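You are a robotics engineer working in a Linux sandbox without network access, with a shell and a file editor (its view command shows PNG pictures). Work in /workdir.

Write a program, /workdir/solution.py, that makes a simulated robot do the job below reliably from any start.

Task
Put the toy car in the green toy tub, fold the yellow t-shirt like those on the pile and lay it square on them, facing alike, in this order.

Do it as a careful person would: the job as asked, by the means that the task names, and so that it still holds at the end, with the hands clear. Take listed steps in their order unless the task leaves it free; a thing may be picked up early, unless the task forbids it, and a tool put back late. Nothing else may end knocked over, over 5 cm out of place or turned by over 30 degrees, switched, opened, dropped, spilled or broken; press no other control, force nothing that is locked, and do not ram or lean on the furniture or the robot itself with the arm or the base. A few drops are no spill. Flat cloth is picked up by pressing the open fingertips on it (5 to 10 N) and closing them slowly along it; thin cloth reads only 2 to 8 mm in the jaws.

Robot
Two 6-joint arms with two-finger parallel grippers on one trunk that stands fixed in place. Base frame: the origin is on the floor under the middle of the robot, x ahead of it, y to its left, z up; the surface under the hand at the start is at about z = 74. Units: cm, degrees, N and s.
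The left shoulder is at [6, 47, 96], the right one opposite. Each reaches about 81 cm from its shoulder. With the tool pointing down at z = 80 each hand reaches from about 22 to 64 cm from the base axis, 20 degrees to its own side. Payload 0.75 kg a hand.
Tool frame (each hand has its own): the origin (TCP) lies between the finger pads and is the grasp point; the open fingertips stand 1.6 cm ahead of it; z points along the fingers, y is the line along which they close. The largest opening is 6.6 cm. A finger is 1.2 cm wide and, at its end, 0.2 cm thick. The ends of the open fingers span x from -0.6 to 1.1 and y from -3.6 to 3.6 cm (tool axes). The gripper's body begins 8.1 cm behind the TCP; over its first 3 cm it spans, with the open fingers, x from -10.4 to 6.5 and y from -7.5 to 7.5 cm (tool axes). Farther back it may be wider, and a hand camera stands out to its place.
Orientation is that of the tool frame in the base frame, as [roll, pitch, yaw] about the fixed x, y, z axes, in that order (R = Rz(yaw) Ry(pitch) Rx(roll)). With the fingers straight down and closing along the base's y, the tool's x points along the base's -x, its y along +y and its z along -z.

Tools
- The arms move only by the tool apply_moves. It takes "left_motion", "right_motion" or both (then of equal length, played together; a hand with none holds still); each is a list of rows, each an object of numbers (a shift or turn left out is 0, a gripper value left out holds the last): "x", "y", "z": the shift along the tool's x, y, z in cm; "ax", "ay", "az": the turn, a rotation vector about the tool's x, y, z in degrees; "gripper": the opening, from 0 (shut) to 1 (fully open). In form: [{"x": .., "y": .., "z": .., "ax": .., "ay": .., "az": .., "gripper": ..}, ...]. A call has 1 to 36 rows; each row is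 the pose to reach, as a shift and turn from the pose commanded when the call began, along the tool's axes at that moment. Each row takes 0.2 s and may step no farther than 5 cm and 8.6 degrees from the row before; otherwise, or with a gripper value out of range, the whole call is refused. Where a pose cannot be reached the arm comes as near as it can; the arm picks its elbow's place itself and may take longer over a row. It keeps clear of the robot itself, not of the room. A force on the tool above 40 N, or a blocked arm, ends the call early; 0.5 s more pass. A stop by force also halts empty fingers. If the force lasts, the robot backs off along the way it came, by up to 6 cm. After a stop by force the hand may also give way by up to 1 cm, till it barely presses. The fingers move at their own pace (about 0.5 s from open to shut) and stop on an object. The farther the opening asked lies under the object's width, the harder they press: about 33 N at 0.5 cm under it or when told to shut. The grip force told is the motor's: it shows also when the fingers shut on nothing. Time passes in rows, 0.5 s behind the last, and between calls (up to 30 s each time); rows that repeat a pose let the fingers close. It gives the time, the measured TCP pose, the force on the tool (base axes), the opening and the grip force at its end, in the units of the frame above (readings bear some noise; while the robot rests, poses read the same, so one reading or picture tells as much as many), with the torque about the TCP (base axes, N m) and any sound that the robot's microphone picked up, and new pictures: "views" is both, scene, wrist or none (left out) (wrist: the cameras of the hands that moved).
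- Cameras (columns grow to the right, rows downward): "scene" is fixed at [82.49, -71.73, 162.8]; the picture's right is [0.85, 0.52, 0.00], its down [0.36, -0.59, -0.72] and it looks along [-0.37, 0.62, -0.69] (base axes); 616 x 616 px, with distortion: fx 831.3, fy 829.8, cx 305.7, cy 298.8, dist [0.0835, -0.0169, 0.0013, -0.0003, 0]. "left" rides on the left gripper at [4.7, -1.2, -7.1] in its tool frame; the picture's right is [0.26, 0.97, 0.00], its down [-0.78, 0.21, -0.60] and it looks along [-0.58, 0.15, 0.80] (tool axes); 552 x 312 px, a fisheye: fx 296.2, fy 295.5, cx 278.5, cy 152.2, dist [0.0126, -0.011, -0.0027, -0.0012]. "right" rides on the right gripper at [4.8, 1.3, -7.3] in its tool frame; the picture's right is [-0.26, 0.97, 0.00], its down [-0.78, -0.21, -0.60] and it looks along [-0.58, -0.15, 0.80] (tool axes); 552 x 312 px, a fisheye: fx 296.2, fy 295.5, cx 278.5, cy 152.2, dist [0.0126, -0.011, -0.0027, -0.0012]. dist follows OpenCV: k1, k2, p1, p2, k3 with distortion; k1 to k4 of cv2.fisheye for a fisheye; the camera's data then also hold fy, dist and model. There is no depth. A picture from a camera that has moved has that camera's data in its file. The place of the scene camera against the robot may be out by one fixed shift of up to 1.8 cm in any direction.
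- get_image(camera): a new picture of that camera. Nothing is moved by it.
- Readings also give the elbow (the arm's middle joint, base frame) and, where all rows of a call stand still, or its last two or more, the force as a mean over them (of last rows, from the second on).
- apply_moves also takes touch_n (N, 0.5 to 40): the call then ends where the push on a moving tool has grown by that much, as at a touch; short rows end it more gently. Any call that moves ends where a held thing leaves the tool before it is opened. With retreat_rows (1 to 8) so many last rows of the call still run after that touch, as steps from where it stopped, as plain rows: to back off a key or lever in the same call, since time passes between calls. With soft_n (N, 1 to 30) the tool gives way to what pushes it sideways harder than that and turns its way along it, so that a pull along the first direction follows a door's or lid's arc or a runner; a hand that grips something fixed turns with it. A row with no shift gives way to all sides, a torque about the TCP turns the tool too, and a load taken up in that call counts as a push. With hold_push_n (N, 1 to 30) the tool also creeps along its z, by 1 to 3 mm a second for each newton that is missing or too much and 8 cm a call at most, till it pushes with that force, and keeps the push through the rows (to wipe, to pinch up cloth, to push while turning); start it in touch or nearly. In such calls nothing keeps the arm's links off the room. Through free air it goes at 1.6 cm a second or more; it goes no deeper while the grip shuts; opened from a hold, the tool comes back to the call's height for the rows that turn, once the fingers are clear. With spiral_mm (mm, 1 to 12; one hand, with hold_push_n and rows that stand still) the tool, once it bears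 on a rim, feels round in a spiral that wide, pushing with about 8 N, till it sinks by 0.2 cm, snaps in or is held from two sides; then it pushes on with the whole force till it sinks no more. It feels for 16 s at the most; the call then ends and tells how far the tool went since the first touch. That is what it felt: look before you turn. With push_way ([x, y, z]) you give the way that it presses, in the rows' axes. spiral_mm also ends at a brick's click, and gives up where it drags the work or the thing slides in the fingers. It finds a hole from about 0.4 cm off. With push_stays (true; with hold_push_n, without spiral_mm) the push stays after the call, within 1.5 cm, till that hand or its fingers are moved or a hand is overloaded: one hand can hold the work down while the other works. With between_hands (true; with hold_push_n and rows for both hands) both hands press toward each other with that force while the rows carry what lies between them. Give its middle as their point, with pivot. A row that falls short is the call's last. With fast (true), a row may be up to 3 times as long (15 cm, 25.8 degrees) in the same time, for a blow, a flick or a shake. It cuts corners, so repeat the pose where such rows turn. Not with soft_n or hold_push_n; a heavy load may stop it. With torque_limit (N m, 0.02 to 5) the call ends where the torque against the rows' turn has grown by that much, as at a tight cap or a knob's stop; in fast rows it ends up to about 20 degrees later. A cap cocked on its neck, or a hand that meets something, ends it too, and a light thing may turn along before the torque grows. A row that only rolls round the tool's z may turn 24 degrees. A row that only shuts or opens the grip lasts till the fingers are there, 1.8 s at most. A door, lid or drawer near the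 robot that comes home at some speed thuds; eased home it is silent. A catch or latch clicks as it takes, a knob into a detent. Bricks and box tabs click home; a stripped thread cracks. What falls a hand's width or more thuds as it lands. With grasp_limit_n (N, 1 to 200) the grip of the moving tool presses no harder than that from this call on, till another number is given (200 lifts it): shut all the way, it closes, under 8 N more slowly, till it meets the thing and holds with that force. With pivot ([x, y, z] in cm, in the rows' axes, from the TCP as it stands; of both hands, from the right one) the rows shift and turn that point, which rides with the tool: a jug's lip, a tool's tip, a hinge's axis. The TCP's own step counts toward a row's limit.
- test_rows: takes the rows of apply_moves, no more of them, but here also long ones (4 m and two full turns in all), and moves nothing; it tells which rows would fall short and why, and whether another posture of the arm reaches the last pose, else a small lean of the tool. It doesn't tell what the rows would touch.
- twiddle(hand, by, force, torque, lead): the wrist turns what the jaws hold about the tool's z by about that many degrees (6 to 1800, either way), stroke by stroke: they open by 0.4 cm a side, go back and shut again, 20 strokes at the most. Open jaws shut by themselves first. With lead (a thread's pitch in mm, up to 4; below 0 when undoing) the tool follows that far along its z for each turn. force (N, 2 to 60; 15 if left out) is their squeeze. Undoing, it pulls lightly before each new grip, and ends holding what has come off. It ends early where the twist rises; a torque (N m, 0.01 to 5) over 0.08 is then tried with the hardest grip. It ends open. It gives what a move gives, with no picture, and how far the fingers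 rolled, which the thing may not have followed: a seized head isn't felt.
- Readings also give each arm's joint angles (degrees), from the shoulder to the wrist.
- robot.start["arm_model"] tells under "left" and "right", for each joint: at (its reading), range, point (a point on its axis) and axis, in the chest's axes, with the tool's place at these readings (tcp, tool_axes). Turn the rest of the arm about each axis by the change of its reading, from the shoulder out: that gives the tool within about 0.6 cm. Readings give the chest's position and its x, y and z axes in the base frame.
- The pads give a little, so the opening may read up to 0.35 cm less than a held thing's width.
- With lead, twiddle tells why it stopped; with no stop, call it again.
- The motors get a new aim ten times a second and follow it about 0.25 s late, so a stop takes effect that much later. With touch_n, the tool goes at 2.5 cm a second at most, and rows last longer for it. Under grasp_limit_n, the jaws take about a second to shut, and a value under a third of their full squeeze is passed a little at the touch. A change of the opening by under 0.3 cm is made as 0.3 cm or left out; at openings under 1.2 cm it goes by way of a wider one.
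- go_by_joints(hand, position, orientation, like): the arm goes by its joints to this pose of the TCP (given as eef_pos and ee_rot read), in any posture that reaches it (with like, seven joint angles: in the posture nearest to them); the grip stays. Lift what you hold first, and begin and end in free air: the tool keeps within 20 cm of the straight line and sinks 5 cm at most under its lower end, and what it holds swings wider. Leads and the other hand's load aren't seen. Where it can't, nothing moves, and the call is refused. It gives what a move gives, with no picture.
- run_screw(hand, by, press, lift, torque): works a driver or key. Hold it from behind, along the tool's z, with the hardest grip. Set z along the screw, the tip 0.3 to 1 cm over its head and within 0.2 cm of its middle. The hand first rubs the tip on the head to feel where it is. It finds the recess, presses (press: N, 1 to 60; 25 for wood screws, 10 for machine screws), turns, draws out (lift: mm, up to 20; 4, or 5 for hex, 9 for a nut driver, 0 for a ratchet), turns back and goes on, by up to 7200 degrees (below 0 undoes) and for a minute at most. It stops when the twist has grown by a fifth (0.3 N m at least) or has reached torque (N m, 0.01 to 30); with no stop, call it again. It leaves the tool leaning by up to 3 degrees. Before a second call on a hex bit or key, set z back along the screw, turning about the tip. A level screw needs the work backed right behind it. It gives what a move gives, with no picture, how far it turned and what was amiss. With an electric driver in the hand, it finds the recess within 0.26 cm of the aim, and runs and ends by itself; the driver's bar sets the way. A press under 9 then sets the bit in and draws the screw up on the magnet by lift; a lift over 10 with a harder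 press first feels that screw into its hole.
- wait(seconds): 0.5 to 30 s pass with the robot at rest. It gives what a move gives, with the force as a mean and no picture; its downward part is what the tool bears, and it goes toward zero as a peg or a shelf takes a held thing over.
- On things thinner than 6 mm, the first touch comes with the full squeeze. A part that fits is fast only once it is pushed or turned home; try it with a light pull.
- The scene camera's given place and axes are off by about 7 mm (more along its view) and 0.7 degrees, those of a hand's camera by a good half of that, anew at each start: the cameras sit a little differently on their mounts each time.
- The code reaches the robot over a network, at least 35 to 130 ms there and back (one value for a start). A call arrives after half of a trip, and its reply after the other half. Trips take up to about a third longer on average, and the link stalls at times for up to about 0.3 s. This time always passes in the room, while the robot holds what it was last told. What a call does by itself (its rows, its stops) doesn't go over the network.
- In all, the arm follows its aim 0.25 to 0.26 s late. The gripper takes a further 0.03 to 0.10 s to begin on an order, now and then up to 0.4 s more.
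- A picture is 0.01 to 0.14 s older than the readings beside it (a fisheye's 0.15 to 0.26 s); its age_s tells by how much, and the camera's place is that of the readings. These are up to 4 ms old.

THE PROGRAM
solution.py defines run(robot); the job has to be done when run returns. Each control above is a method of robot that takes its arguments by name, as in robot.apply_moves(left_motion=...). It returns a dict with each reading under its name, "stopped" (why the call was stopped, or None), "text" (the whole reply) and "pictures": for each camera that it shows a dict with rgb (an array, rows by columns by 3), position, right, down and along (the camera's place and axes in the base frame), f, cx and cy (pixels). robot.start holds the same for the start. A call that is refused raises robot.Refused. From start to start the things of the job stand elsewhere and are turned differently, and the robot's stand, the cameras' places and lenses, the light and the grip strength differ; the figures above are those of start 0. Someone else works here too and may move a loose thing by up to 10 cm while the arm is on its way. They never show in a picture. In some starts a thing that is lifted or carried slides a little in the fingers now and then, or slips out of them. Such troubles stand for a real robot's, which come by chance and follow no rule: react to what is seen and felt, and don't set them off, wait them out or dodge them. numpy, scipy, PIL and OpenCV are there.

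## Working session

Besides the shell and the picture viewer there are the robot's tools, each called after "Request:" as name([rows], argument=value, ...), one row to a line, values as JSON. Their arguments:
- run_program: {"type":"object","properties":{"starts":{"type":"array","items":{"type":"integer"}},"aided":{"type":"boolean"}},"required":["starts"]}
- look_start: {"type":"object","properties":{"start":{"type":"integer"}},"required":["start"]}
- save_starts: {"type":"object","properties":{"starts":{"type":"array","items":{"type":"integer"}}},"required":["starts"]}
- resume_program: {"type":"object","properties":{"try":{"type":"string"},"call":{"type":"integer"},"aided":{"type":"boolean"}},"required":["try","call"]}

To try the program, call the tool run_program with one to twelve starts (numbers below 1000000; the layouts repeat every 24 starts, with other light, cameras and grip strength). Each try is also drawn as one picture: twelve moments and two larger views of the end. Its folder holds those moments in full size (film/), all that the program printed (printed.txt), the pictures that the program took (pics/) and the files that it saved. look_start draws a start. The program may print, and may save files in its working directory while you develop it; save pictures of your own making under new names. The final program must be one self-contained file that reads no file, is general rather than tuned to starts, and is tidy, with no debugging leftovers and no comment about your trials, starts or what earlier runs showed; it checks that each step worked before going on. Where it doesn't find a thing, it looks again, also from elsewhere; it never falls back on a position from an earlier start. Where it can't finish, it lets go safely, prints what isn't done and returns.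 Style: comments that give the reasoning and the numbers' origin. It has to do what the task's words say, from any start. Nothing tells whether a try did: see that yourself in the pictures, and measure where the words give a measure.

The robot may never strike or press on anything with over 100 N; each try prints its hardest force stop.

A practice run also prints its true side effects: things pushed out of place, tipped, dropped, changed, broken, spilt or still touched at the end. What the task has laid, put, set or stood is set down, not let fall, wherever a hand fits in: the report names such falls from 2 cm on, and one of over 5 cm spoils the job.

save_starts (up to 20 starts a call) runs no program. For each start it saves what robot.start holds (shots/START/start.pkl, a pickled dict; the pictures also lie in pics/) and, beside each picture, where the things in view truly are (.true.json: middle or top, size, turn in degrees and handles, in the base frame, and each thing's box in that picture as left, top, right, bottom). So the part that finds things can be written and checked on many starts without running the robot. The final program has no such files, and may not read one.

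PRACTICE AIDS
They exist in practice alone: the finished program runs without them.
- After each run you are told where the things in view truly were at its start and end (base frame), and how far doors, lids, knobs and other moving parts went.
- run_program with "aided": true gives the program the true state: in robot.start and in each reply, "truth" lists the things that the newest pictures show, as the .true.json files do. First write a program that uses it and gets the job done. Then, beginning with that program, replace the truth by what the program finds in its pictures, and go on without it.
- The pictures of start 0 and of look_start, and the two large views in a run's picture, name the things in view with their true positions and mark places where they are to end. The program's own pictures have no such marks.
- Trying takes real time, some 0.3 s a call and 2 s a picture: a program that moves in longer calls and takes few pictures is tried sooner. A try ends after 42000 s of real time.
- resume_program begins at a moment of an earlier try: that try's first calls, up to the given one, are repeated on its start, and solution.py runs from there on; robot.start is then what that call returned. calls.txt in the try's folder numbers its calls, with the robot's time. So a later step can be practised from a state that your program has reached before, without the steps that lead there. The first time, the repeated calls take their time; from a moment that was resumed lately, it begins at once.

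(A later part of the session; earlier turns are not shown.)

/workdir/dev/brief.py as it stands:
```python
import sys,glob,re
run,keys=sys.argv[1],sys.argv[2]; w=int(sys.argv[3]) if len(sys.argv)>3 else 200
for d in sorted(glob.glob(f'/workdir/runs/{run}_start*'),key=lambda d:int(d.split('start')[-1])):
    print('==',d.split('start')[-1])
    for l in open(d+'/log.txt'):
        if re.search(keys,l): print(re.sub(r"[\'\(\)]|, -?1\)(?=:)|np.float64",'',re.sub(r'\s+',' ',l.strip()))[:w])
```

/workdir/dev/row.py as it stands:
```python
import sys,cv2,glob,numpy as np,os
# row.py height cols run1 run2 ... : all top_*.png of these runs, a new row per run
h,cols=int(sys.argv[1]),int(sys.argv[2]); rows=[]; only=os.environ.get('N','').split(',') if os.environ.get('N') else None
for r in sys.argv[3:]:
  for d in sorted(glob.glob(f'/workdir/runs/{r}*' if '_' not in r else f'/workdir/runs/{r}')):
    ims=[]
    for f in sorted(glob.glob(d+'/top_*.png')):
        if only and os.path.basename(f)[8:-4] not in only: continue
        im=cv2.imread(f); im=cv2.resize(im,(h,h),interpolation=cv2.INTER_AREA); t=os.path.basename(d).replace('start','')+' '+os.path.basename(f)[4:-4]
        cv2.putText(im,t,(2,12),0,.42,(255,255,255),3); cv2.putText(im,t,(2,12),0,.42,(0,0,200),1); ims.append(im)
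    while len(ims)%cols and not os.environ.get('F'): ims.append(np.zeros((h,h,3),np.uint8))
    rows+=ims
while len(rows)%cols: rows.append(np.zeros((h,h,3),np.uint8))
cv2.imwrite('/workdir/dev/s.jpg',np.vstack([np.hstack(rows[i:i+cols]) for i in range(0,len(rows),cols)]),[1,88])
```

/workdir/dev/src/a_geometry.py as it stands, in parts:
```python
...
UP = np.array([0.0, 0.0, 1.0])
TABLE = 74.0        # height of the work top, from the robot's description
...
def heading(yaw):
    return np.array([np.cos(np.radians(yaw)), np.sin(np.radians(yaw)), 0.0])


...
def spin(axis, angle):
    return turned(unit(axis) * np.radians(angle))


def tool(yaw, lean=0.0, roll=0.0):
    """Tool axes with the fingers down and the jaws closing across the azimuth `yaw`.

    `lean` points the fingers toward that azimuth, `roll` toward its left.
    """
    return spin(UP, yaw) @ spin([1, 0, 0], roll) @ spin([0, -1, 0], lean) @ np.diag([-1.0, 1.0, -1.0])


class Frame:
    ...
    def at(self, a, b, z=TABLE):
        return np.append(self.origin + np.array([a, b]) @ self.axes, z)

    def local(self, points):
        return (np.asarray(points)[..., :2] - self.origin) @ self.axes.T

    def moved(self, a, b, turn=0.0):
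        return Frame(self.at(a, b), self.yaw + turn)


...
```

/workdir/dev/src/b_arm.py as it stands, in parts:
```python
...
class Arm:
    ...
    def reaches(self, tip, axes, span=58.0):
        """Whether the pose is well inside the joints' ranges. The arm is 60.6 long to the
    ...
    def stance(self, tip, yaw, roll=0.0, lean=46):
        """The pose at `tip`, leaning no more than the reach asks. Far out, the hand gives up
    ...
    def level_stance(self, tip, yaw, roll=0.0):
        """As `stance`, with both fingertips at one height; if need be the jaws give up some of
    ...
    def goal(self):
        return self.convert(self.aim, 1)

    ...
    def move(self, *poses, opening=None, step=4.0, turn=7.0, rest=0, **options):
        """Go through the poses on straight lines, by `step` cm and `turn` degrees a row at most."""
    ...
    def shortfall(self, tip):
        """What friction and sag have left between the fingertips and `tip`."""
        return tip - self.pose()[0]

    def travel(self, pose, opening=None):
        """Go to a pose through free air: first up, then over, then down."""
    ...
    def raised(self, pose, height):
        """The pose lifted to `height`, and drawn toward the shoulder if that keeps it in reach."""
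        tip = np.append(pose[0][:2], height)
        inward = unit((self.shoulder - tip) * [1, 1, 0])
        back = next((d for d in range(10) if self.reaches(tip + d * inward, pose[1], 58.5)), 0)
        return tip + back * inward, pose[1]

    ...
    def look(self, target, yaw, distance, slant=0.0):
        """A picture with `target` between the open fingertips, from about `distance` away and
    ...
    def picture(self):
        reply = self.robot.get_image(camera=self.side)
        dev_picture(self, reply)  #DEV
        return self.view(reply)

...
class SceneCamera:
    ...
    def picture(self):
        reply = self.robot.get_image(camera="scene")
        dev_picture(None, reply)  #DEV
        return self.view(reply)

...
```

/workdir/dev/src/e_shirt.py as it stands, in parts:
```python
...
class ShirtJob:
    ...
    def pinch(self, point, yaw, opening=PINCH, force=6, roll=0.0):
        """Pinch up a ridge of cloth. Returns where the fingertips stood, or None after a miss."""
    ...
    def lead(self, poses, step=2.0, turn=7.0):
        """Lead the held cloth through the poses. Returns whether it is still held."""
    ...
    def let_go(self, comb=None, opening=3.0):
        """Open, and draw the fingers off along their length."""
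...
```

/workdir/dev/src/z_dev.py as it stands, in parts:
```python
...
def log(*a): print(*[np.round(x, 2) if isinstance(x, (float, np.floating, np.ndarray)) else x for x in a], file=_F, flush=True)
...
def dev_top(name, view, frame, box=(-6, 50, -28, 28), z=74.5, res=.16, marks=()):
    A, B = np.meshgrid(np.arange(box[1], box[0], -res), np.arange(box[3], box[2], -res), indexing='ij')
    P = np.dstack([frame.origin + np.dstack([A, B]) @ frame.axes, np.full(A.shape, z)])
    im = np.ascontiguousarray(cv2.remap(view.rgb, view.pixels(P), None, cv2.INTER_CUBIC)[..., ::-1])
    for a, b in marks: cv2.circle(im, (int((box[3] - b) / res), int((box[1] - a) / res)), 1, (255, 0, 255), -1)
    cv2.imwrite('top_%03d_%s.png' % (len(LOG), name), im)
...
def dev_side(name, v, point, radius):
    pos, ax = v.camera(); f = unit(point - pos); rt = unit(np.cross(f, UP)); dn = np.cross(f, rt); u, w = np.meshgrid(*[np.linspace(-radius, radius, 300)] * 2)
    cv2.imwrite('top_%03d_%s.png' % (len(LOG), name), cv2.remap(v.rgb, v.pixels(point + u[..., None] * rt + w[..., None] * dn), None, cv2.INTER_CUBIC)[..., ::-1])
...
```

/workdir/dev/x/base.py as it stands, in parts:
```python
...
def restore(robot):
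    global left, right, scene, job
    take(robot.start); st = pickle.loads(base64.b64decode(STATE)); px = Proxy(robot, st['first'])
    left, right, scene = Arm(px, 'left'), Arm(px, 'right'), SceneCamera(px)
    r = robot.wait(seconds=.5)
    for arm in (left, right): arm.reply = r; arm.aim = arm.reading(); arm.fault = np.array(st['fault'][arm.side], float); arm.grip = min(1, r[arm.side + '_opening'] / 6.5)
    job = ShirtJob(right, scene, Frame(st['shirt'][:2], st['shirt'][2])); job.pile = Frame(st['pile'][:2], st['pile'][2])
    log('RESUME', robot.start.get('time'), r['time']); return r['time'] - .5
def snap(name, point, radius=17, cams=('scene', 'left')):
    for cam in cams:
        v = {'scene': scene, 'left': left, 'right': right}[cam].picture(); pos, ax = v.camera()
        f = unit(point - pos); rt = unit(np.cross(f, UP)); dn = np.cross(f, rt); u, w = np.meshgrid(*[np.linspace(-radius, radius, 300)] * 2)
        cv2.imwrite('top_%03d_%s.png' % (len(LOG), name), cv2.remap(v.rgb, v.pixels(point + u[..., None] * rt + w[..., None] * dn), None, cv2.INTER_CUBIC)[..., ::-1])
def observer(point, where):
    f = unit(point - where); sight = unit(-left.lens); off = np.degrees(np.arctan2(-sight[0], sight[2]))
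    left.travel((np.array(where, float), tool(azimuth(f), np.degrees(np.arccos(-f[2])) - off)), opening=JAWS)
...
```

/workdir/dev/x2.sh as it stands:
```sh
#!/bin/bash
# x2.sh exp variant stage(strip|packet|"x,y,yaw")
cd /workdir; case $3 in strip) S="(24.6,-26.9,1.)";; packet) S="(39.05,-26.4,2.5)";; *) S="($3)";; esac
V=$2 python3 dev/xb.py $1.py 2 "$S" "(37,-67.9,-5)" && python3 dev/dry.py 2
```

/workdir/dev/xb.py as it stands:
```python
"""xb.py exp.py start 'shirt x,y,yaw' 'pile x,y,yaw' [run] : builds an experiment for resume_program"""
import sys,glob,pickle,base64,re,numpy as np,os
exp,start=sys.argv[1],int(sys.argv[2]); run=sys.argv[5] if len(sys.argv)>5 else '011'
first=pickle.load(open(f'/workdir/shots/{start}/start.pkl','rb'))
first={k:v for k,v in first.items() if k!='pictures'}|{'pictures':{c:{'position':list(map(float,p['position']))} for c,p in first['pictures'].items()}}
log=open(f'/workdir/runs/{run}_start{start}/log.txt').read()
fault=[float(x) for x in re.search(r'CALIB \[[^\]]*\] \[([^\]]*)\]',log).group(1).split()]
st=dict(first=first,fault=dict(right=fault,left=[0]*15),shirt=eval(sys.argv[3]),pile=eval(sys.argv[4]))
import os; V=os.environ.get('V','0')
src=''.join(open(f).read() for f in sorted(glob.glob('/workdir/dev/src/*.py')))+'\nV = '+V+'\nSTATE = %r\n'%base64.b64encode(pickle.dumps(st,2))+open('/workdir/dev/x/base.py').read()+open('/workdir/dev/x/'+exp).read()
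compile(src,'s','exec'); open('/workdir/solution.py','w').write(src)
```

View /workdir/dev/s.jpg

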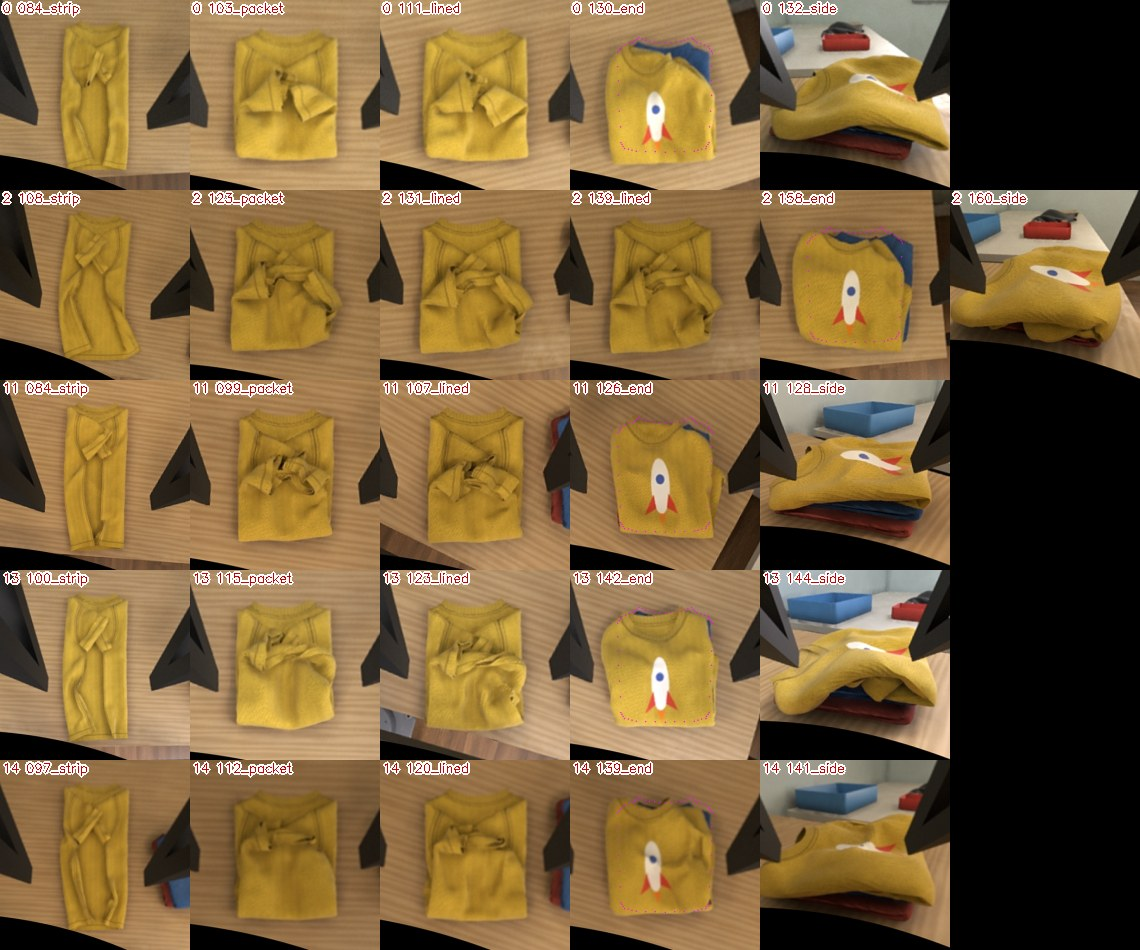

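```bash
cd /workdir && python3 dev/brief.py 027 'RESULT|PARAMS' 420 | head -60; grep -n "TRUTH" runs/027_start11/log.txt | tail -8 | cut -c1-900
```

```text
== 0
PARAMS {reach: 70.5, dm: press, sf: 4, hd: 7.22, gt: 12, D: 28, ga: -1.0, ca: 3.0, cb: 5.2, cw: 3.5, da: -0.94, bf: 9.71, hk: 0.44, ca: 6.0, cb: 5.77, cw: 4.5, da: -0.71, bf: 9.54, hk: 0.46}
RESULT [-1.67 0.87] 1.0 size 22.52 20.78 corners [[1.7, 0.7], [2.1, 2.1], [-1.2, 0.3], [-1.6, 2.5]]
== 1
PARAMS {reach: 67, dm: press, sf: 2.5, hd: 8.35, gt: 16, D: 28, ga: 0.0, ca: 6.0, cb: 3.02, cw: 4.5, da: -0.48, bf: 9.77, hk: 0.5, ca: 3.0, cb: 4.43, cw: 3.5, da: -0.22, bf: 9.76, hk: 0.51}
RESULT [-2.74 4.6 ] -16.5 size 21.82 20.56 corners [[5.1, -6.8], [-0.7, 8.6], [-6.2, -0.6], [-0.4, 2.4]]
== 2
PARAMS {reach: 67, dm: press, sf: 4, hd: 8.01, gt: 16, D: 28, ga: 0.0, ca: 3.0, cb: 5.39, cw: 4.5, da: -0.74, bf: 9.61, hk: 0.5, ca: 6.0, cb: 4.53, cw: 4.5, da: 0.5, bf: 9.44, hk: 0.43}
RESULT [-1.43 0.86] -8.5 size 20.91 23.05 corners [[2.5, -0.0], [-0.9, 4.8], [-3.8, 3.1], [-0.4, 1.7]]
== 3
PARAMS {reach: 67, dm: press, sf: 4, hd: 8.33, gt: 16, D: 28, ga: 0.0, ca: 3.0, cb: 4.66, cw: 3.5, da: -0.73, bf: 9.7, hk: 0.46, ca: 3.0, cb: 5.07, cw: 4.5, da: -0.77, bf: 9.63, hk: 0.51}
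RESULT [-1.18 2.82] -10.5 size 30.79 19.68 corners [[7.1, -4.9], [3.5, 6.3], [1.2, 0.7], [4.8, 0.7]]
== 4
PARAMS {reach: 70.5, dm: press, sf: 4, hd: 8.43, gt: 16, D: 28, ga: 0.0, ca: 6.0, cb: 3.72, cw: 3.5, da: -0.38, bf: 9.27, hk: 0.45, ca: 6.0, cb: 5.29, cw: 3.5, da: -0.27, bf: 9.6, hk: 0.5}
RESULT [-2.37 4.62] -31.0 size 23.67 21.82 corners [[7.1, -7.6], [-4.1, 11.1], [-8.8, 1.8], [2.4, -1.1]]
== 5
PARAMS {reach: 70.5, dm: press, sf: 2.5, hd: 7.71, gt: 16, D: 28, ga: 0.0, ca: 3.0, cb: 5.49, cw: 4.5, da: -0.24, bf: 9.24, hk: 0.49, ca: 6.0, cb: 5.54, cw: 4.5, da: 0.17, bf: 9.45, hk: 0.44}
RESULT [-0.69 2.8 ] -5.5 size 23.42 21.02 corners [[2.4, -2.5], [0.3, 5.4], [-1.0, -0.2], [1.0, 3.1]]
== 10
PARAMS {reach: 67, dm: along, sf: 4, hd: 7.9, gt: 12, D: 28, ga: 0.0, ca: 6.0, cb: 3.32, cw: 4.5, da: 0.29, bf: 9.49, hk: 0.49, ca: 3.0, cb: 4.75, cw: 3.5, da: -0.33, bf: 9.48, hk: 0.44}
RESULT [-1.45 1.93] -6.0 size 26.99 20.62 corners [[4.9, -2.1], [2.8, 4.6], [-0.1, 0.7], [2.1, 1.8]]
== 11
PARAMS {reach: 69, dm: along, sf: 4, hd: 8.2, gt: 16, D: 24, ga: 0.0, ca: 6.0, cb: 3.84, cw: 3.5, da: -0.19, bf: 9.67, hk: 0.43, ca: 3.0, cb: 5.0, cw: 3.5, da: -0.5, bf: 9.35, hk: 0.5}
RESULT [-0.65 -0.36] -3.0 size 21.82 21.7 corners [[1.1, 1.6], [-0.0, 2.0], [-1.3, 2.8], [-0.2, 0.9]]
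== 12
PARAMS {reach: 69, dm: press, sf: 2.5, hd: 8.25, gt: 12, D: 28, ga: -1.0, ca: 3.0, cb: 5.21, cw: 4.5, da: -0.05, bf: 9.46, hk: 0.51, ca: 3.0, cb: 3.68, cw: 4.5, da: -0.77, bf: 9.23, hk: 0.45}
== 13
PARAMS {reach: 67, dm: press, sf: 4, hd: 7.1, gt: 16, D: 28, ga: 0.0, ca: 3.0, cb: 5.37, cw: 4.5, da: -0.06, bf: 9.7, hk: 0.5, ca: 6.0, cb: 5.25, cw: 4.5, da: 0.28, bf: 9.27, hk: 0.46}
RESULT [-0.63 0.88] 3.0 size 22.45 21.97 corners [[0.3, 1.7], [1.4, 2.3], [0.2, 0.5], [-1.0, 3.4]]
== 14
PARAMS {reach: 67, dm: press, sf: 4, hd: 8.2, gt: 12, D: 24, ga: 0.0, ca: 3.0, cb: 4.59, cw: 4.5, da: -0.71, bf: 9.75, hk: 0.43, ca: 6.0, cb: 4.79, cw: 4.5, da: -0.7, bf: 9.7, hk: 0.5}
RESULT [-0.12 0.9 ] 2.0 size 22.11 20.57 corners [[-0.2, 0.8], [0.5, 1.8], [0.3, -0.0], [-0.4, 2.6]]
== 17
PARAMS {reach: 69, dm: press, sf: 4, hd: 8.19, gt: 16, D: 28, ga: 0.0, ca: 3.0, cb: 3.7, cw: 3.5, da: 0.11, bf: 9.36, hk: 0.43, ca: 6.0, cb: 5.96, cw: 4.5, da: -0.06, bf: 9.47, hk: 0.45}
RESULT [-2.84 3.85] -22.5 size 23.18 18.37 corners [[6.1, -8.8], [-1.0, 7.8], [-6.6, 0.1], [0.4, -1.1]]
117:  TRUTH folded blue t-shirt {'centre': [48.4, -73.4, 77.1], 'yaw': -63.0, 'tilt': 0}
120:  TRUTH yellow t-shirt {'centre': [53.5, -30.2, 75.4], 'corners': [[42.3, -22.5, 75.8], [44.8, -39.4, 76.5], [66.9, -38.3, 75.0], [65.8, -21.3, 74.5]], 'top_z': 79.8, 'own_corners': [[55.1, -30.2, 78.7], [57.8, -28.2, 78.1], [59.6, -33.6, 76.1], [61.0, -28.1, 75.3]], 'lies_open': 0.29, 'neck': [66.9, -29.4, 74.2]}
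121:  TRUTH local neck [11.81  0.16] own [[-0.0, 0.2], [2.8, 2.0], [4.2, -3.5], [6.0, 1.9]]
132:  TRUTH yellow t-shirt {'centre': [35.5, -53.3, 75.3], 'corners': [[22.1, -50.2, 75.7], [30.8, -65.2, 76.4], [51.0, -55.8, 75.2], [43.8, -40.4, 74.7]], 'top_z': 79.4, 'own_corners': [[36.5, -52.5, 78.8], [38.6, -50.0, 78.0], [42.3, -54.1, 76.0], [41.7, -48.5, 75.4]], 'lies_open': 0.3, 'neck': [47.8, -47.5, 74.2]}
133:  TRUTH local neck [12.16 -0.27] own [[-0.2, 0.1], [2.8, 1.5], [4.3, -3.8], [6.2, 1.5]]
151:  TRUTH yellow t-shirt {'centre': [47.0, -74.4, 79.7], 'corners': [[34.9, -71.1, 80.1], [41.7, -86.4, 81.4], [58.2, -75.0, 79.1], [52.1, -60.0, 77.0]], 'top_z': 82.3, 'own_corners': [[48.7, -73.7, 78.3], [51.8, -78.4, 78.3], [49.4, -68.2, 78.6], [54.2, -71.4, 78.6]], 'lies_open': 0.28, 'neck': [56.4, -67.6, 78.6]}
152:  TRUTH local neck [11.16  2.12] own [[1.6, -0.2], [2.5, -5.8], [4.6, 4.5], [7.6, -0.4]]
154:  TRUTH folded blue t-shirt {'centre': [48.4, -73.4, 77.1], 'yaw': -63.0, 'tilt': 0}
```

View /workdir/runs/027_start11/film.png

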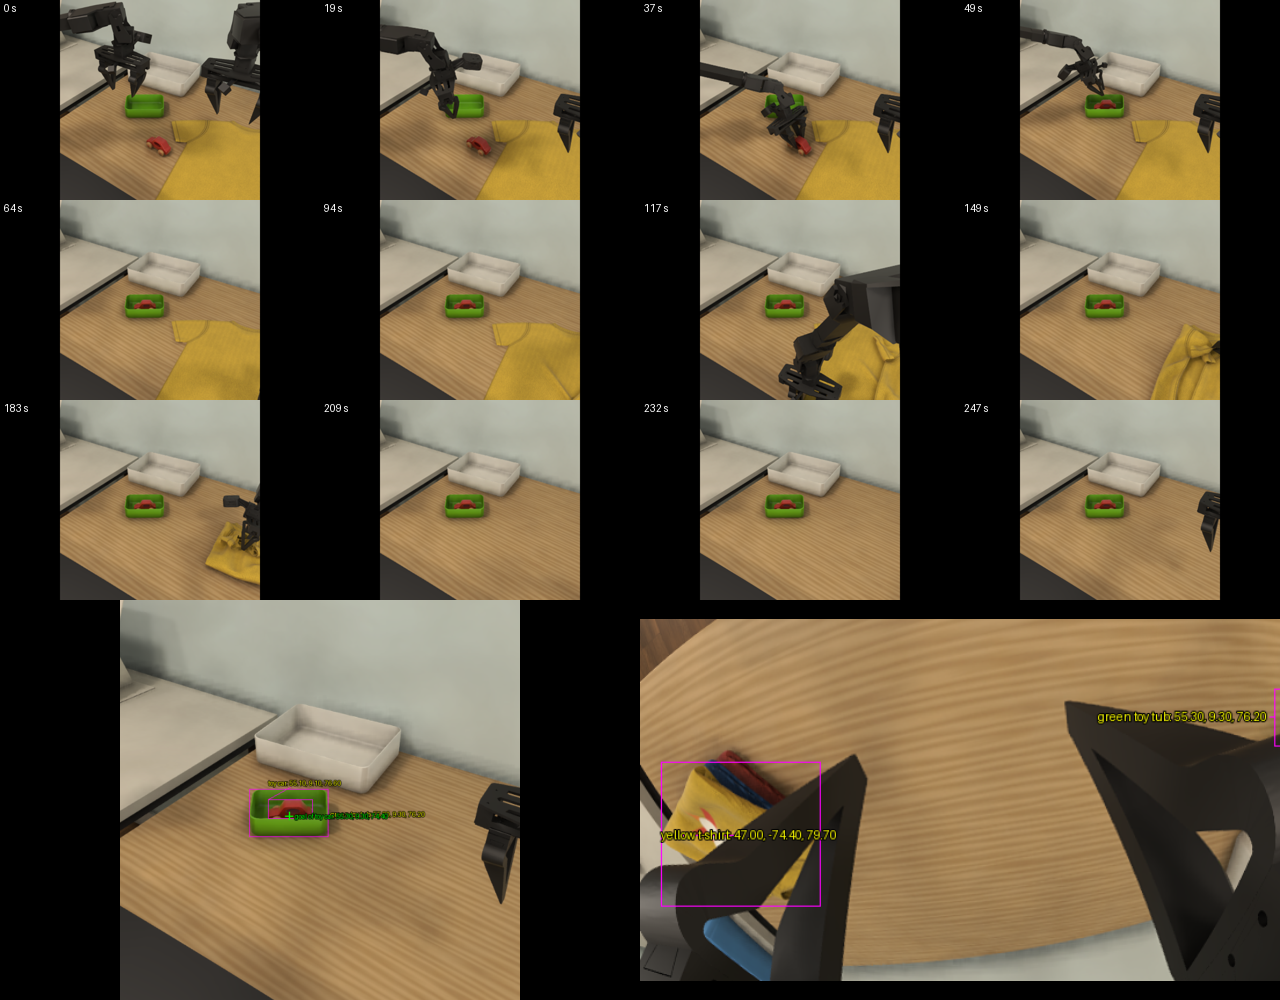

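```bash
cd /workdir && cat dev/x/h3.py; ls runs | tr '\n' ' '; grep -h "TOP\|VARIANT" runs/01[3-7]_start2/log.txt | cut -c1-330; python3 dev/row.py 250 6 015_start2 025_start2 026_start2
```

```text
def scoop(packet, tilt, a0, slide, opening):
    axes = tool(packet.yaw + 90, 0, -tilt); low = -np.sign(axes[2, 1]) * axes[:, 1] * (opening / 2 + .2)
    at = lambda a, z: (packet.at(a, 0, TABLE + z) - low, axes)
    right.travel(at(a0, 4), opening=opening); right.move(at(a0, 2), step=2, rest=1)
    fix = right.shortfall(at(a0, 2)[0])
    right.move((at(a0, .2)[0] + fix, axes), step=1, rest=8, **right.pushing(3)); z0 = right.pose()[0][2]; log('TOUCH', z0 + low[2], packet.local(right.pose()[0] + low))
    if slide:
        right.move((np.append(right.goal()[0][:2], z0 + .1), axes), step=.4, rest=1); log('LIFTED', right.pose()[0][2] - z0)
        right.move((right.goal()[0] + slide * packet.ahead, axes), step=.7, touch_n=15); log('SLID', right.pose()[0][2] - z0, packet.local(right.pose()[0] + low))
    snap('sc', packet.at(3, 0, 77), 12, ('scene',))
    right.move((np.append(right.goal()[0][:2], z0 - .3), axes))
    tip = right.pose()[0]; right.stay(3, opening=0, grasp_limit_n=30); log('GRIP', right.opening(), right.squeeze())
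    return tip
def hang_over(packet, pile, a0, k):
    yaw = packet.yaw + 90
    way = [(right.goal()[0] + 2 * UP, right.goal()[1])] + [right.stance(packet.at(a, 0, TABLE + z), yaw, r) for a, z, r in ((a0 + 3, 10, -20 * k), (a0 + 7, 19, 0), (a0 + 8, 27, 0))]
    job.lead(way); hang = way[-1][0]
    topz = TABLE + 4.2; over, turn = pile.at(13, 0, topz + 23), wrap(pile.yaw - packet.yaw) - 180
    way = [right.stance(hang + (over - hang) * t, yaw + turn * t) for t in np.linspace(0, 1, 13)[1:]]
    job.lead(way[:6], turn=6); snap('hang', way[5][0] - 11 * UP, 16, ('left',)); job.lead(way[6:], turn=6)
    return yaw + turn, topz
def run(robot):
    restore(robot); packet, pile = job.shirt, job.pile; log('VARIANT', V); observer(np.array([45, -50, 88.]), np.array([42, 0, 97.]))
    start = scoop(packet, *((28, -.8, 0, 6.6), (50, -1.5, 4, 6.))[V])
    yaw, topz = hang_over(packet, pile, packet.local(start)[0], 1)
    end = -11.45 + 3; T = np.linspace(0, 1, 9)
    way = [right.stance(pile.at(13 + (end - 13) * t, 0, topz + 1.8 + 17.5 * (1 - t) ** 1.2), yaw, 50 * t) for t in T]
    job.lead(way[:5], step=1.5); snap('lay', pile.at(0, 0, 84), 16, ('left',)); job.lead(way[5:], step=1.5); snap('laid', pile.at(0, 0, 80), 16, ('scene',))
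    right.stay(3, opening=3); tip, axes = right.goal(); right.move((tip - 5 * axes[:, 2], axes), (tip - 5 * axes[:, 2] + 4 * UP, axes), step=1.5)
    top('end', pile.moved(-11.45, 0), 80, marks=MARKS); snap('end', pile.at(0, 0, 80), 16, ('left',))
003_start3 004_start3 005_start22 006_start16 006_start22 006_start3 007_start10 007_start22 007_start3 007_start5 008_start11 008_start13 008_start16 008_start2 008_start3 008_start8 009_start0 009_start11 009_start13 009_start16 009_start2 009_start22 009_start23 009_start3 009_start8 009_start9 010_start11 010_start13 010_start16 010_start2 010_start23 010_start3 010_start8 010_start9 011_start10 011_start11 011_start12 011_start14 011_start2 011_start3 011_start5 011_start8 012_start2 013_start2 014_start2 015_start2 016_start2 017_start2 018_start2 019_start2 020_start2 021_start2 022_start2 023_start2 024_start2 025_start2 026_start2 027_start0 027_start1 027_start10 027_start11 027_start12 027_start13 027_start14 027_start17 027_start2 027_start3 027_start4 027_start5 VARIANT 1
TOP end top_z 79.5 centre [18.83 43.01] 75.6 neck [30.29 44.01] 74.2 own [[18.4, 40.1, 75.2], [25.1, 44.1, 78.1], [23.2, 40.8, 74.9], [23.0, 45.5, 75.2]] corners [[8.7, 51.1], [11.7, 32.6], [30.5, 35.0], [28.6, 52.8]]
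VARIANT 2
TOP end top_z 79.5 centre [18.83 43.01] 75.6 neck [30.29 44.01] 74.2 own [[18.4, 40.1, 75.2], [25.1, 44.1, 78.1], [23.2, 40.8, 74.9], [23.0, 45.5, 75.2]] corners [[8.7, 51.1], [11.7, 32.6], [30.5, 35.0], [28.6, 52.8]]
VARIANT 0
TOP end top_z 79.1 centre [29.91  0.38] 75.4 neck [41.31  0.18] 74.2 own [[35.0, -0.1, 77.9], [34.8, 0.8, 78.0], [34.0, -2.1, 75.1], [34.2, 2.4, 75.1]] corners [[21.1, 9.7], [21.3, -9.1], [40.6, -8.8], [40.6, 9.1]]
VARIANT 1
TOP end top_z 79.2 centre [30.95  2.36] 75.5 neck [43.1  -0.35] 74.2 own [[28.9, 8.4, 77.0], [34.1, 6.2, 77.0], [35.3, -2.0, 75.6], [36.5, 2.6, 75.3]] corners [[21.6, -6.6], [41.1, -9.1], [43.7, 8.4], [24.0, 12.1]]
VARIANT 2
```

View /workdir/dev/s.jpg

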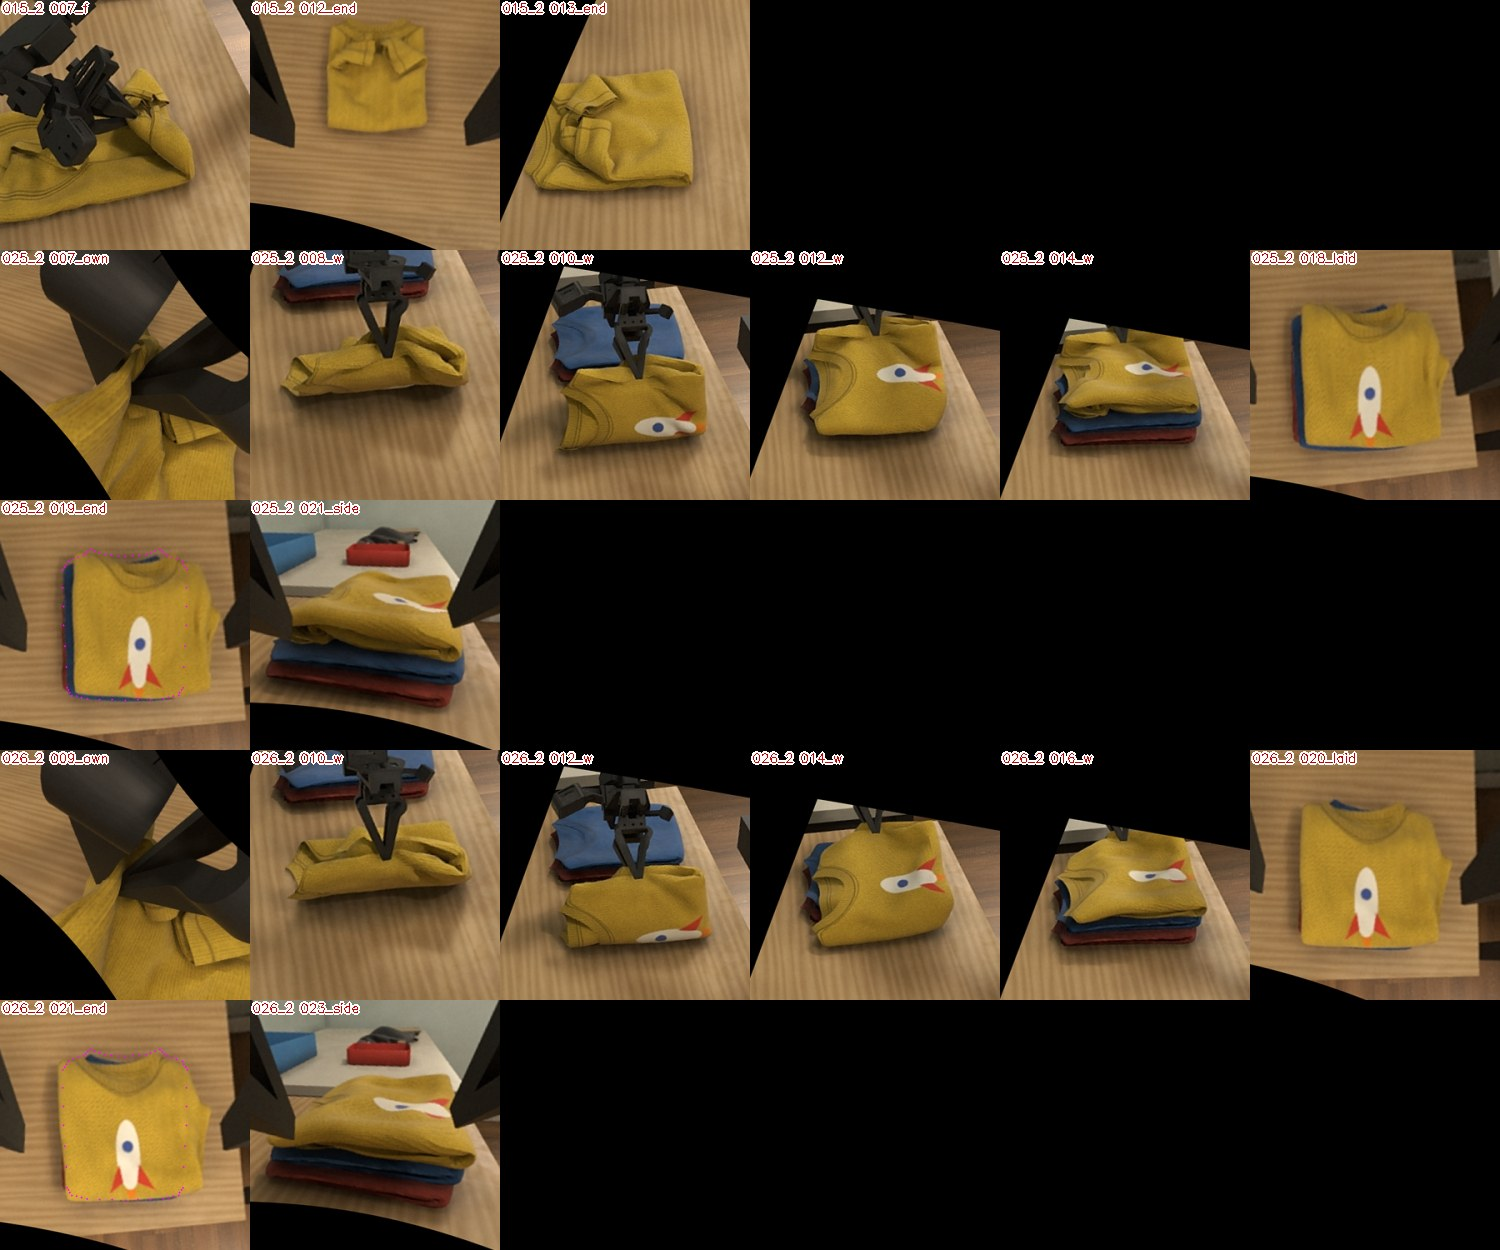

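```bash
cd /workdir && cat dev/dry.py | head -30
cat > dev/x/b1.py <<'E'

def shot(name, fr):
    v = right.look(fr.at(11, 0, TABLE + 2), fr.yaw, 36, 5); dev_top(name, v, fr, (-4, 28, -16, 16), TABLE + 2, .1)
    t = TRUTH.get('yellow t-shirt'); log('TOP', name, 'top_z', t['top_z'], 'centre', fr.local(t['centre']), t['centre'][2], 'neck', fr.local(t['neck']), 'own', np.c_[fr.local(t['own_corners']), np.array(t['own_corners'])[:, 2]].round(1).tolist())
    snap(name + 'L', fr.at(11, 0, 76), 15, ('left',))
def brush(fr, p, q, z, opening, lean=25):
    def pose(a, b, h):
        tip = fr.at(a, b, TABLE + h); ax = tool(fr.yaw, lean)
        return (tip, ax) if right.reaches(tip, ax, 58.5) else right.level_stance(tip, fr.yaw)
    right.travel(pose(*p, 7), opening=opening); right.move(pose(*p, z + .5), step=2, rest=1)
    fix = right.shortfall(pose(*p, z)[0]) * [1, 1, .6]
    way = [pose(*(np.array(p) + (np.array(q) - p) * t), z) for t in np.linspace(0, 1, 5)]
    way = [(w[0] + fix, w[1]) for w in way]
    right.move(*way[:3], step=1.2); log('mid', fr.local(right.pose()[0]), right.pose()[0][2] - TABLE); snap('mid', fr.at(11, 0, 76), 15, ('left',))
    right.move(*way[3:], step=1.2); log('end', fr.local(right.pose()[0]), right.pose()[0][2] - TABLE)
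    right.move(right.raised(right.goal(), TABLE + 9))
def run(robot):
    restore(robot); log('VARIANT', V); fr = job.shirt
    observer(fr.at(11, 0, 76), np.array([50, -3, 86.]))
    shot('0', fr)
    for k, (p, q, z, o) in enumerate(V):
        brush(fr, p, q, z, o); shot(str(k + 1), fr)
E
dev/x2.sh b1 "[((5,5),(21,7),2.2,0),((5,-5),(21,-7),2.2,0),((7,0),(22,0),2.2,6.6)]" 45.8,-26.3,1
```

```text
import sys; sys.path.insert(0,'/workdir/dev'); import os; os.makedirs('/tmp/fk',exist_ok=True); os.chdir('/tmp/fk')
from fake import *
src=open('/workdir/solution.py').read()
g={}; exec(compile(src,'/workdir/solution.py','exec'),g); f=Fake(int(sys.argv[1]),g); f.arms={h:g['Arm'](f,h) for h in('left','right')}; f.start['time']=0; f.wait=lambda seconds: dict(f.s,time=1.); g['TRUTH']['yellow t-shirt']=dict(top_z=0,centre=[0,0,0],neck=[0,0,0],own_corners=[[0,0,0]],corners=[[0,0,0]]); g['run'](f); print('dry',round(f.t))
dry 41
```

Request:
resume_program(try="015_start2", call=104, aided=true)

```text
start 2: the program ran to its end; ended at 246 s after 32 calls; force stops 0; side effects: none; picture: runs/028_start2/film.png
truly, at the start (base frame, cm): toy car middle [34.1, 5.4, 76.2], turned 75.0 degrees; toy tub top [47.3, 14.6, 74.4], turned -100.0 degrees; yellow t-shirt middle [49.2, -24.7, 74.2], its own corners (two of the hem, then the upper outer ends) [[28.9, -44.7, 74.2], [23.8, -11.8, 74.2], [56.7, 2.0, 74.3], [64.5, -47.9, 74.3]], the middle of its top edge [69.2, -21.6, 74.2], 100% lying open; green toy tub middle [47.3, 14.6, 76.2], turned -100.0 degrees
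truly, at the end (base frame, cm): toy car middle [47.4, 14.5, 76.6], turned 80.0 degrees; toy tub top [47.3, 14.6, 74.4], turned -100.0 degrees; yellow t-shirt middle [71.1, -21.8, 75.4], its own corners (two of the hem, then the upper outer ends) [[77.1, -19.8, 77.8], [75.9, -19.2, 77.9], [75.6, -22.8, 75.2], [74.3, -18.6, 75.1]], the middle of its top edge [81.7, -18.4, 74.2], 26% lying open; green toy tub middle [47.3, 14.6, 76.2], turned -100.0 degrees; white washing basket middle [80.5, 21.0, 77.5], turned -86.0 degrees
```

```bash
cd /workdir && grep "TOP\|^mid\|^end" runs/028_start2/log.txt | cut -c1-260; python3 dev/row.py 290 4 028_start2
```

```text
TOP 0 top_z 79.1 centre [8.7  0.15] 75.4 neck [20.1  -0.05] own [[13.8, -0.3, 77.9], [13.6, 0.6, 78.0], [12.8, -2.3, 75.1], [13.0, 2.2, 75.1]]
mid [12.21  6.21] 1.8
end [20.21  7.34] 1.75
TOP 1 top_z 79.1 centre [14.85  2.74] 75.4 neck [23.63 -4.41] own [[19.0, -0.9, 77.8], [19.6, 0.1, 78.0], [16.5, -1.7, 75.1], [19.4, 1.7, 75.1]]
mid [12.27 -5.99] 1.82
end [20.32 -6.89] 1.84
TOP 2 top_z 79.0 centre [18.54  2.38] 75.4 neck [29.72  0.68] own [[24.7, 1.7, 77.8], [24.0, 2.5, 77.9], [22.2, -0.6, 75.2], [23.0, 3.8, 75.1]]
mid [14.   -0.17] 1.96
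end [2.158e+01 1.000e-02] 1.99
TOP 3 top_z 79.0 centre [25.37  4.06] 75.4 neck [36.03  7.27] own [[31.4, 6.0, 77.8], [30.2, 6.6, 77.9], [29.9, 3.0, 75.2], [28.6, 7.2, 75.1]]
```

View /workdir/dev/s.jpg

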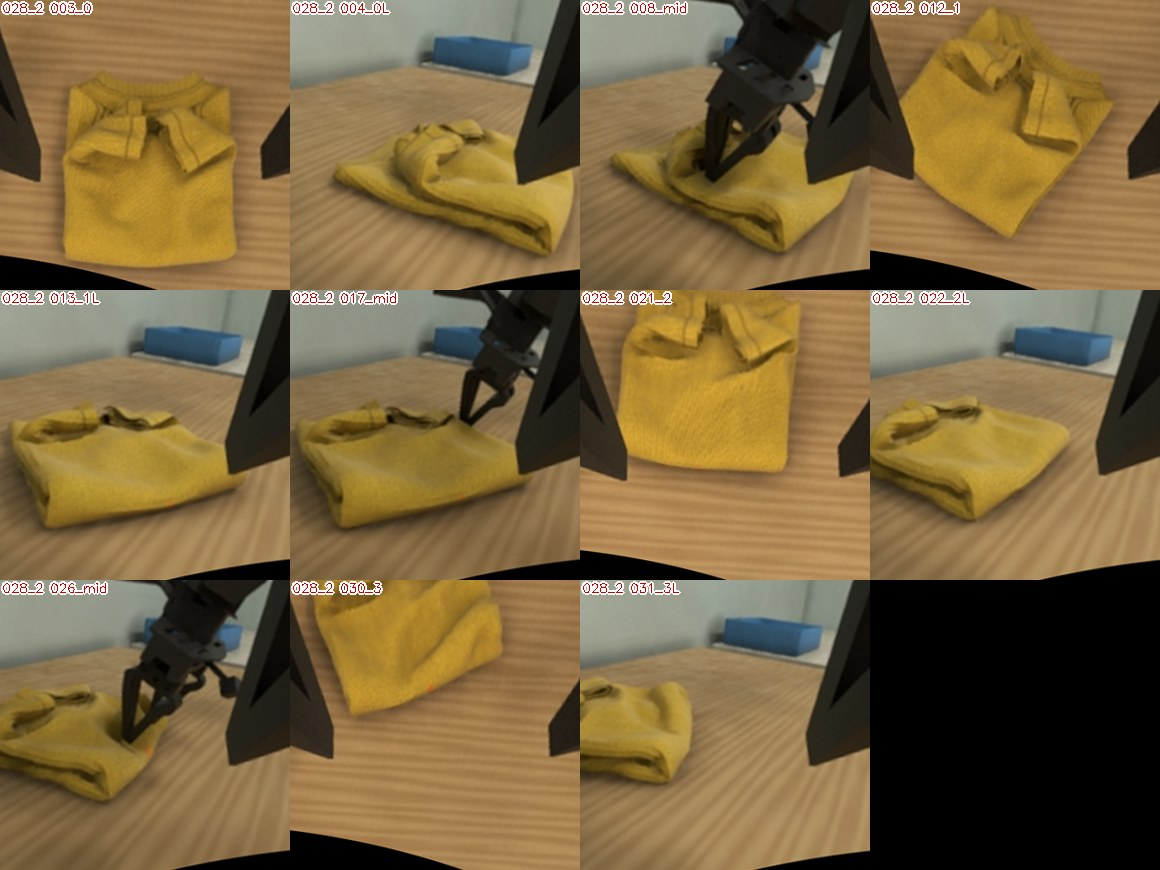

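```bash
cd /workdir
cat > dev/x/f2.py <<'E'

def shot(name, fr):
    v = right.look(fr.at(11, 0, TABLE + 2), fr.yaw, 36, 5); dev_top(name, v, fr, (-4, 28, -16, 16), TABLE + 2, .1)
    t = TRUTH.get('yellow t-shirt'); log('TOP', name, 'top_z', t['top_z'], 'centre', fr.local(t['centre']), t['centre'][2], 'neck', fr.local(t['neck']), 'own', np.c_[fr.local(t['own_corners']), np.array(t['own_corners'])[:, 2]].round(1).tolist())
    snap(name + 'L', fr.at(11, 0, 76), 15, ('left',))
def leaned(tip, yaw, jaw, lean):
    """fingers lean toward azimuth yaw by `lean`, or as near as reachable"""
    for d in range(0, 110, 3):
        for sg in (1, -1):
            ax = spin(heading(yaw - 90), lean + sg * d) @ tool(yaw + jaw)
            if abs(lean + sg * d) <= max(45, abs(lean)) and right.reaches(tip, ax, 58.5): return tip, ax
    return right.stance(tip, yaw + jaw)
def run(robot):
    restore(robot); Q = dict(jaw=0, ha=1.5, hw=6.6, hh=9, goal=40, pull=0, l1=-60, ze=3.5, early=2, F=7); Q.update(V); log('VARIANT', V); strip = job.shirt
    observer(strip.at(24, 0, 78), np.array([44, 0, 86.]))
    start = job.pinch(strip.at(Q['ha'], 0), strip.yaw + Q['jaw'], Q['hw'], Q['F'])
    dev_side('own', right.picture(), strip.at(3, 0, 76), 12)
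    end = strip.at(Q['goal'], 0, TABLE + Q['ze']); L = np.linalg.norm(end - start); H = Q['hh']
    way = [leaned(start + (end - start) * t + UP * min(H, 1.15 * H * np.sin(np.pi * t), 1.3 * t * L), strip.yaw, Q['jaw'], Q['l1'] * min(1, Q['early'] * t)) for t in np.linspace(0, 1, 17)[1:]]
    log('LEANS', [round(np.degrees(np.arcsin(w[1][:, 2] @ strip.ahead))) for w in way])
    for i, j in ((0, 4), (4, 9), (9, 16)):
        job.lead(way[i:j], step=1.5); snap('f', way[j - 1][0] - 4 * strip.ahead - 2 * UP, 14, ('left',))
    job.let_go(); shot('end', strip.moved(21, 0))
E
dev/x2.sh f2 "dict()" strip
```

```text
  !! reach right 16 [5] [ 43. -27.  86.] [ 57.  16. 119.  21.]
dry 27
```

Request:
resume_program(try="011_start2", call=90, aided=true)

```text
start 2: the program ran to its end; ended at 203 s after 21 calls; force stops 0; side effects: none; picture: runs/029_start2/film.png
truly, at the start (base frame, cm): toy car middle [34.1, 5.4, 76.2], turned 75.0 degrees; toy tub top [47.3, 14.6, 74.4], turned -100.0 degrees; yellow t-shirt middle [49.2, -24.7, 74.2], its own corners (two of the hem, then the upper outer ends) [[28.9, -44.7, 74.2], [23.8, -11.8, 74.2], [56.7, 2.0, 74.3], [64.5, -47.9, 74.3]], the middle of its top edge [69.2, -21.6, 74.2], 100% lying open; green toy tub middle [47.3, 14.6, 76.2], turned -100.0 degrees
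truly, at the end (base frame, cm): toy car middle [47.4, 14.5, 76.6], turned 80.0 degrees; toy tub top [47.3, 14.6, 74.4], turned -100.0 degrees; yellow t-shirt middle [58.8, -25.7, 75.5], its own corners (two of the hem, then the upper outer ends) [[62.3, -29.8, 80.5], [61.9, -25.0, 78.3], [61.7, -28.4, 75.0], [61.9, -23.5, 75.2]], the middle of its top edge [68.9, -25.7, 74.2], 26% lying open; green toy tub middle [47.3, 14.6, 76.2], turned -100.0 degrees; white washing basket middle [80.5, 21.0, 77.5], turned -86.0 degrees
```

```bash
cd /workdir && dev/x2.sh f2 "dict(hw=4.5,ha=1.2,hh=4,early=5)" strip
```

```text
dry 27
```

Request:
resume_program(try="011_start2", call=90, aided=true)

```text
start 2: the program ran to its end; ended at 202 s after 21 calls; force stops 0; side effects: none; picture: runs/030_start2/film.png
truly, at the start (base frame, cm): toy car middle [34.1, 5.4, 76.2], turned 75.0 degrees; toy tub top [47.3, 14.6, 74.4], turned -100.0 degrees; yellow t-shirt middle [49.2, -24.7, 74.2], its own corners (two of the hem, then the upper outer ends) [[28.9, -44.7, 74.2], [23.8, -11.8, 74.2], [56.7, 2.0, 74.3], [64.5, -47.9, 74.3]], the middle of its top edge [69.2, -21.6, 74.2], 100% lying open; green toy tub middle [47.3, 14.6, 76.2], turned -100.0 degrees
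truly, at the end (base frame, cm): toy car middle [47.4, 14.5, 76.6], turned 80.0 degrees; toy tub top [47.3, 14.6, 74.4], turned -100.0 degrees; yellow t-shirt middle [61.4, -25.6, 75.4], its own corners (two of the hem, then the upper outer ends) [[62.7, -25.4, 79.2], [59.5, -26.8, 79.3], [67.1, -28.5, 75.4], [67.3, -23.5, 75.3]], the middle of its top edge [74.4, -26.2, 74.2], 29% lying open; green toy tub middle [47.3, 14.6, 76.2], turned -100.0 degrees; white washing basket middle [80.5, 21.0, 77.5], turned -86.0 degrees
```

```bash
cd /workdir && dev/x2.sh f2 "dict(jaw=90,hw=6.6,ha=0.6,hh=4,early=5,goal=38)" strip
```

```text
  !! reach right 17 [1] [ 37. -27.  81.] [ 55.  21. 118. -70.]
dry 30
```

Request:
resume_program(try="011_start2", call=90, aided=true)

```text
start 2: the program ran to its end; ended at 199 s after 19 calls; force stops 0; side effects: none; picture: runs/031_start2/film.png
truly, at the start (base frame, cm): toy car middle [34.1, 5.4, 76.2], turned 75.0 degrees; toy tub top [47.3, 14.6, 74.4], turned -100.0 degrees; yellow t-shirt middle [49.2, -24.7, 74.2], its own corners (two of the hem, then the upper outer ends) [[28.9, -44.7, 74.2], [23.8, -11.8, 74.2], [56.7, 2.0, 74.3], [64.5, -47.9, 74.3]], the middle of its top edge [69.2, -21.6, 74.2], 100% lying open; green toy tub middle [47.3, 14.6, 76.2], turned -100.0 degrees
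truly, at the end (base frame, cm): toy car middle [47.4, 14.5, 76.6], turned 80.0 degrees; toy tub top [47.3, 14.6, 74.4], turned -100.0 degrees; yellow t-shirt middle [55.1, -26.0, 75.4], its own corners (two of the hem, then the upper outer ends) [[66.0, -28.1, 75.7], [63.0, -24.6, 76.4], [58.5, -28.5, 75.3], [58.8, -23.8, 75.2]], the middle of its top edge [66.0, -25.8, 74.2], 27% lying open; green toy tub middle [47.3, 14.6, 76.2], turned -100.0 degrees; white washing basket middle [80.5, 21.0, 77.5], turned -86.0 degrees
```

```bash
cd /workdir && grep -h "TOP\|VARIANT\|LEANS\|PINCH" runs/0{29,30,31}_start2/log.txt | cut -c1-260; python3 dev/row.py 260 6 029_start2 030_start2 031_start2
```

```text
VARIANT {}
PINCH off [ 0.07 -0.01  0.09] 0.41 24.1
LEANS [-8, -15, -22, -30, -38, -45, -44, -39, -30, -21, -15, -9, -3, 3, 9, 15]
TOP end top_z 80.5 centre [13.22  0.6 ] 75.5 neck [23.31  0.43] own [[16.6, -3.6, 80.5], [16.3, 1.2, 78.3], [16.1, -2.1, 75.0], [16.4, 2.7, 75.2]]
VARIANT {'hw': 4.5, 'ha': 1.2, 'hh': 4, 'early': 5}
PINCH off [0.04 0.13 0.13] 0.3 32.9
LEANS [-19, -38, -56, -60, -57, -51, -48, -39, -33, -24, -18, -9, -3, 3, 9, 15]
TOP end top_z 80.0 centre [15.82  0.66] 75.4 neck [28.8  -0.17] own [[17.1, 0.8, 79.2], [13.9, -0.5, 79.3], [21.5, -2.3, 75.4], [21.8, 2.7, 75.3]]
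VARIANT {'jaw': 90, 'hw': 6.6, 'ha': 0.6, 'hh': 4, 'early': 5, 'goal': 38}
PINCH off [0.4  0.08 0.05] 0.35 32.7
LEANS [-19, -38, -56, -60, -57, -54, -48, -45, -36, -30, -21, -15, -9, -3, 3, 9]
TOP end top_z 78.8 centre [9.51 0.37] 75.4 neck [20.41  0.38] own [[20.4, -1.9, 75.7], [17.4, 1.6, 76.4], [12.9, -2.2, 75.3], [13.2, 2.5, 75.2]]
```

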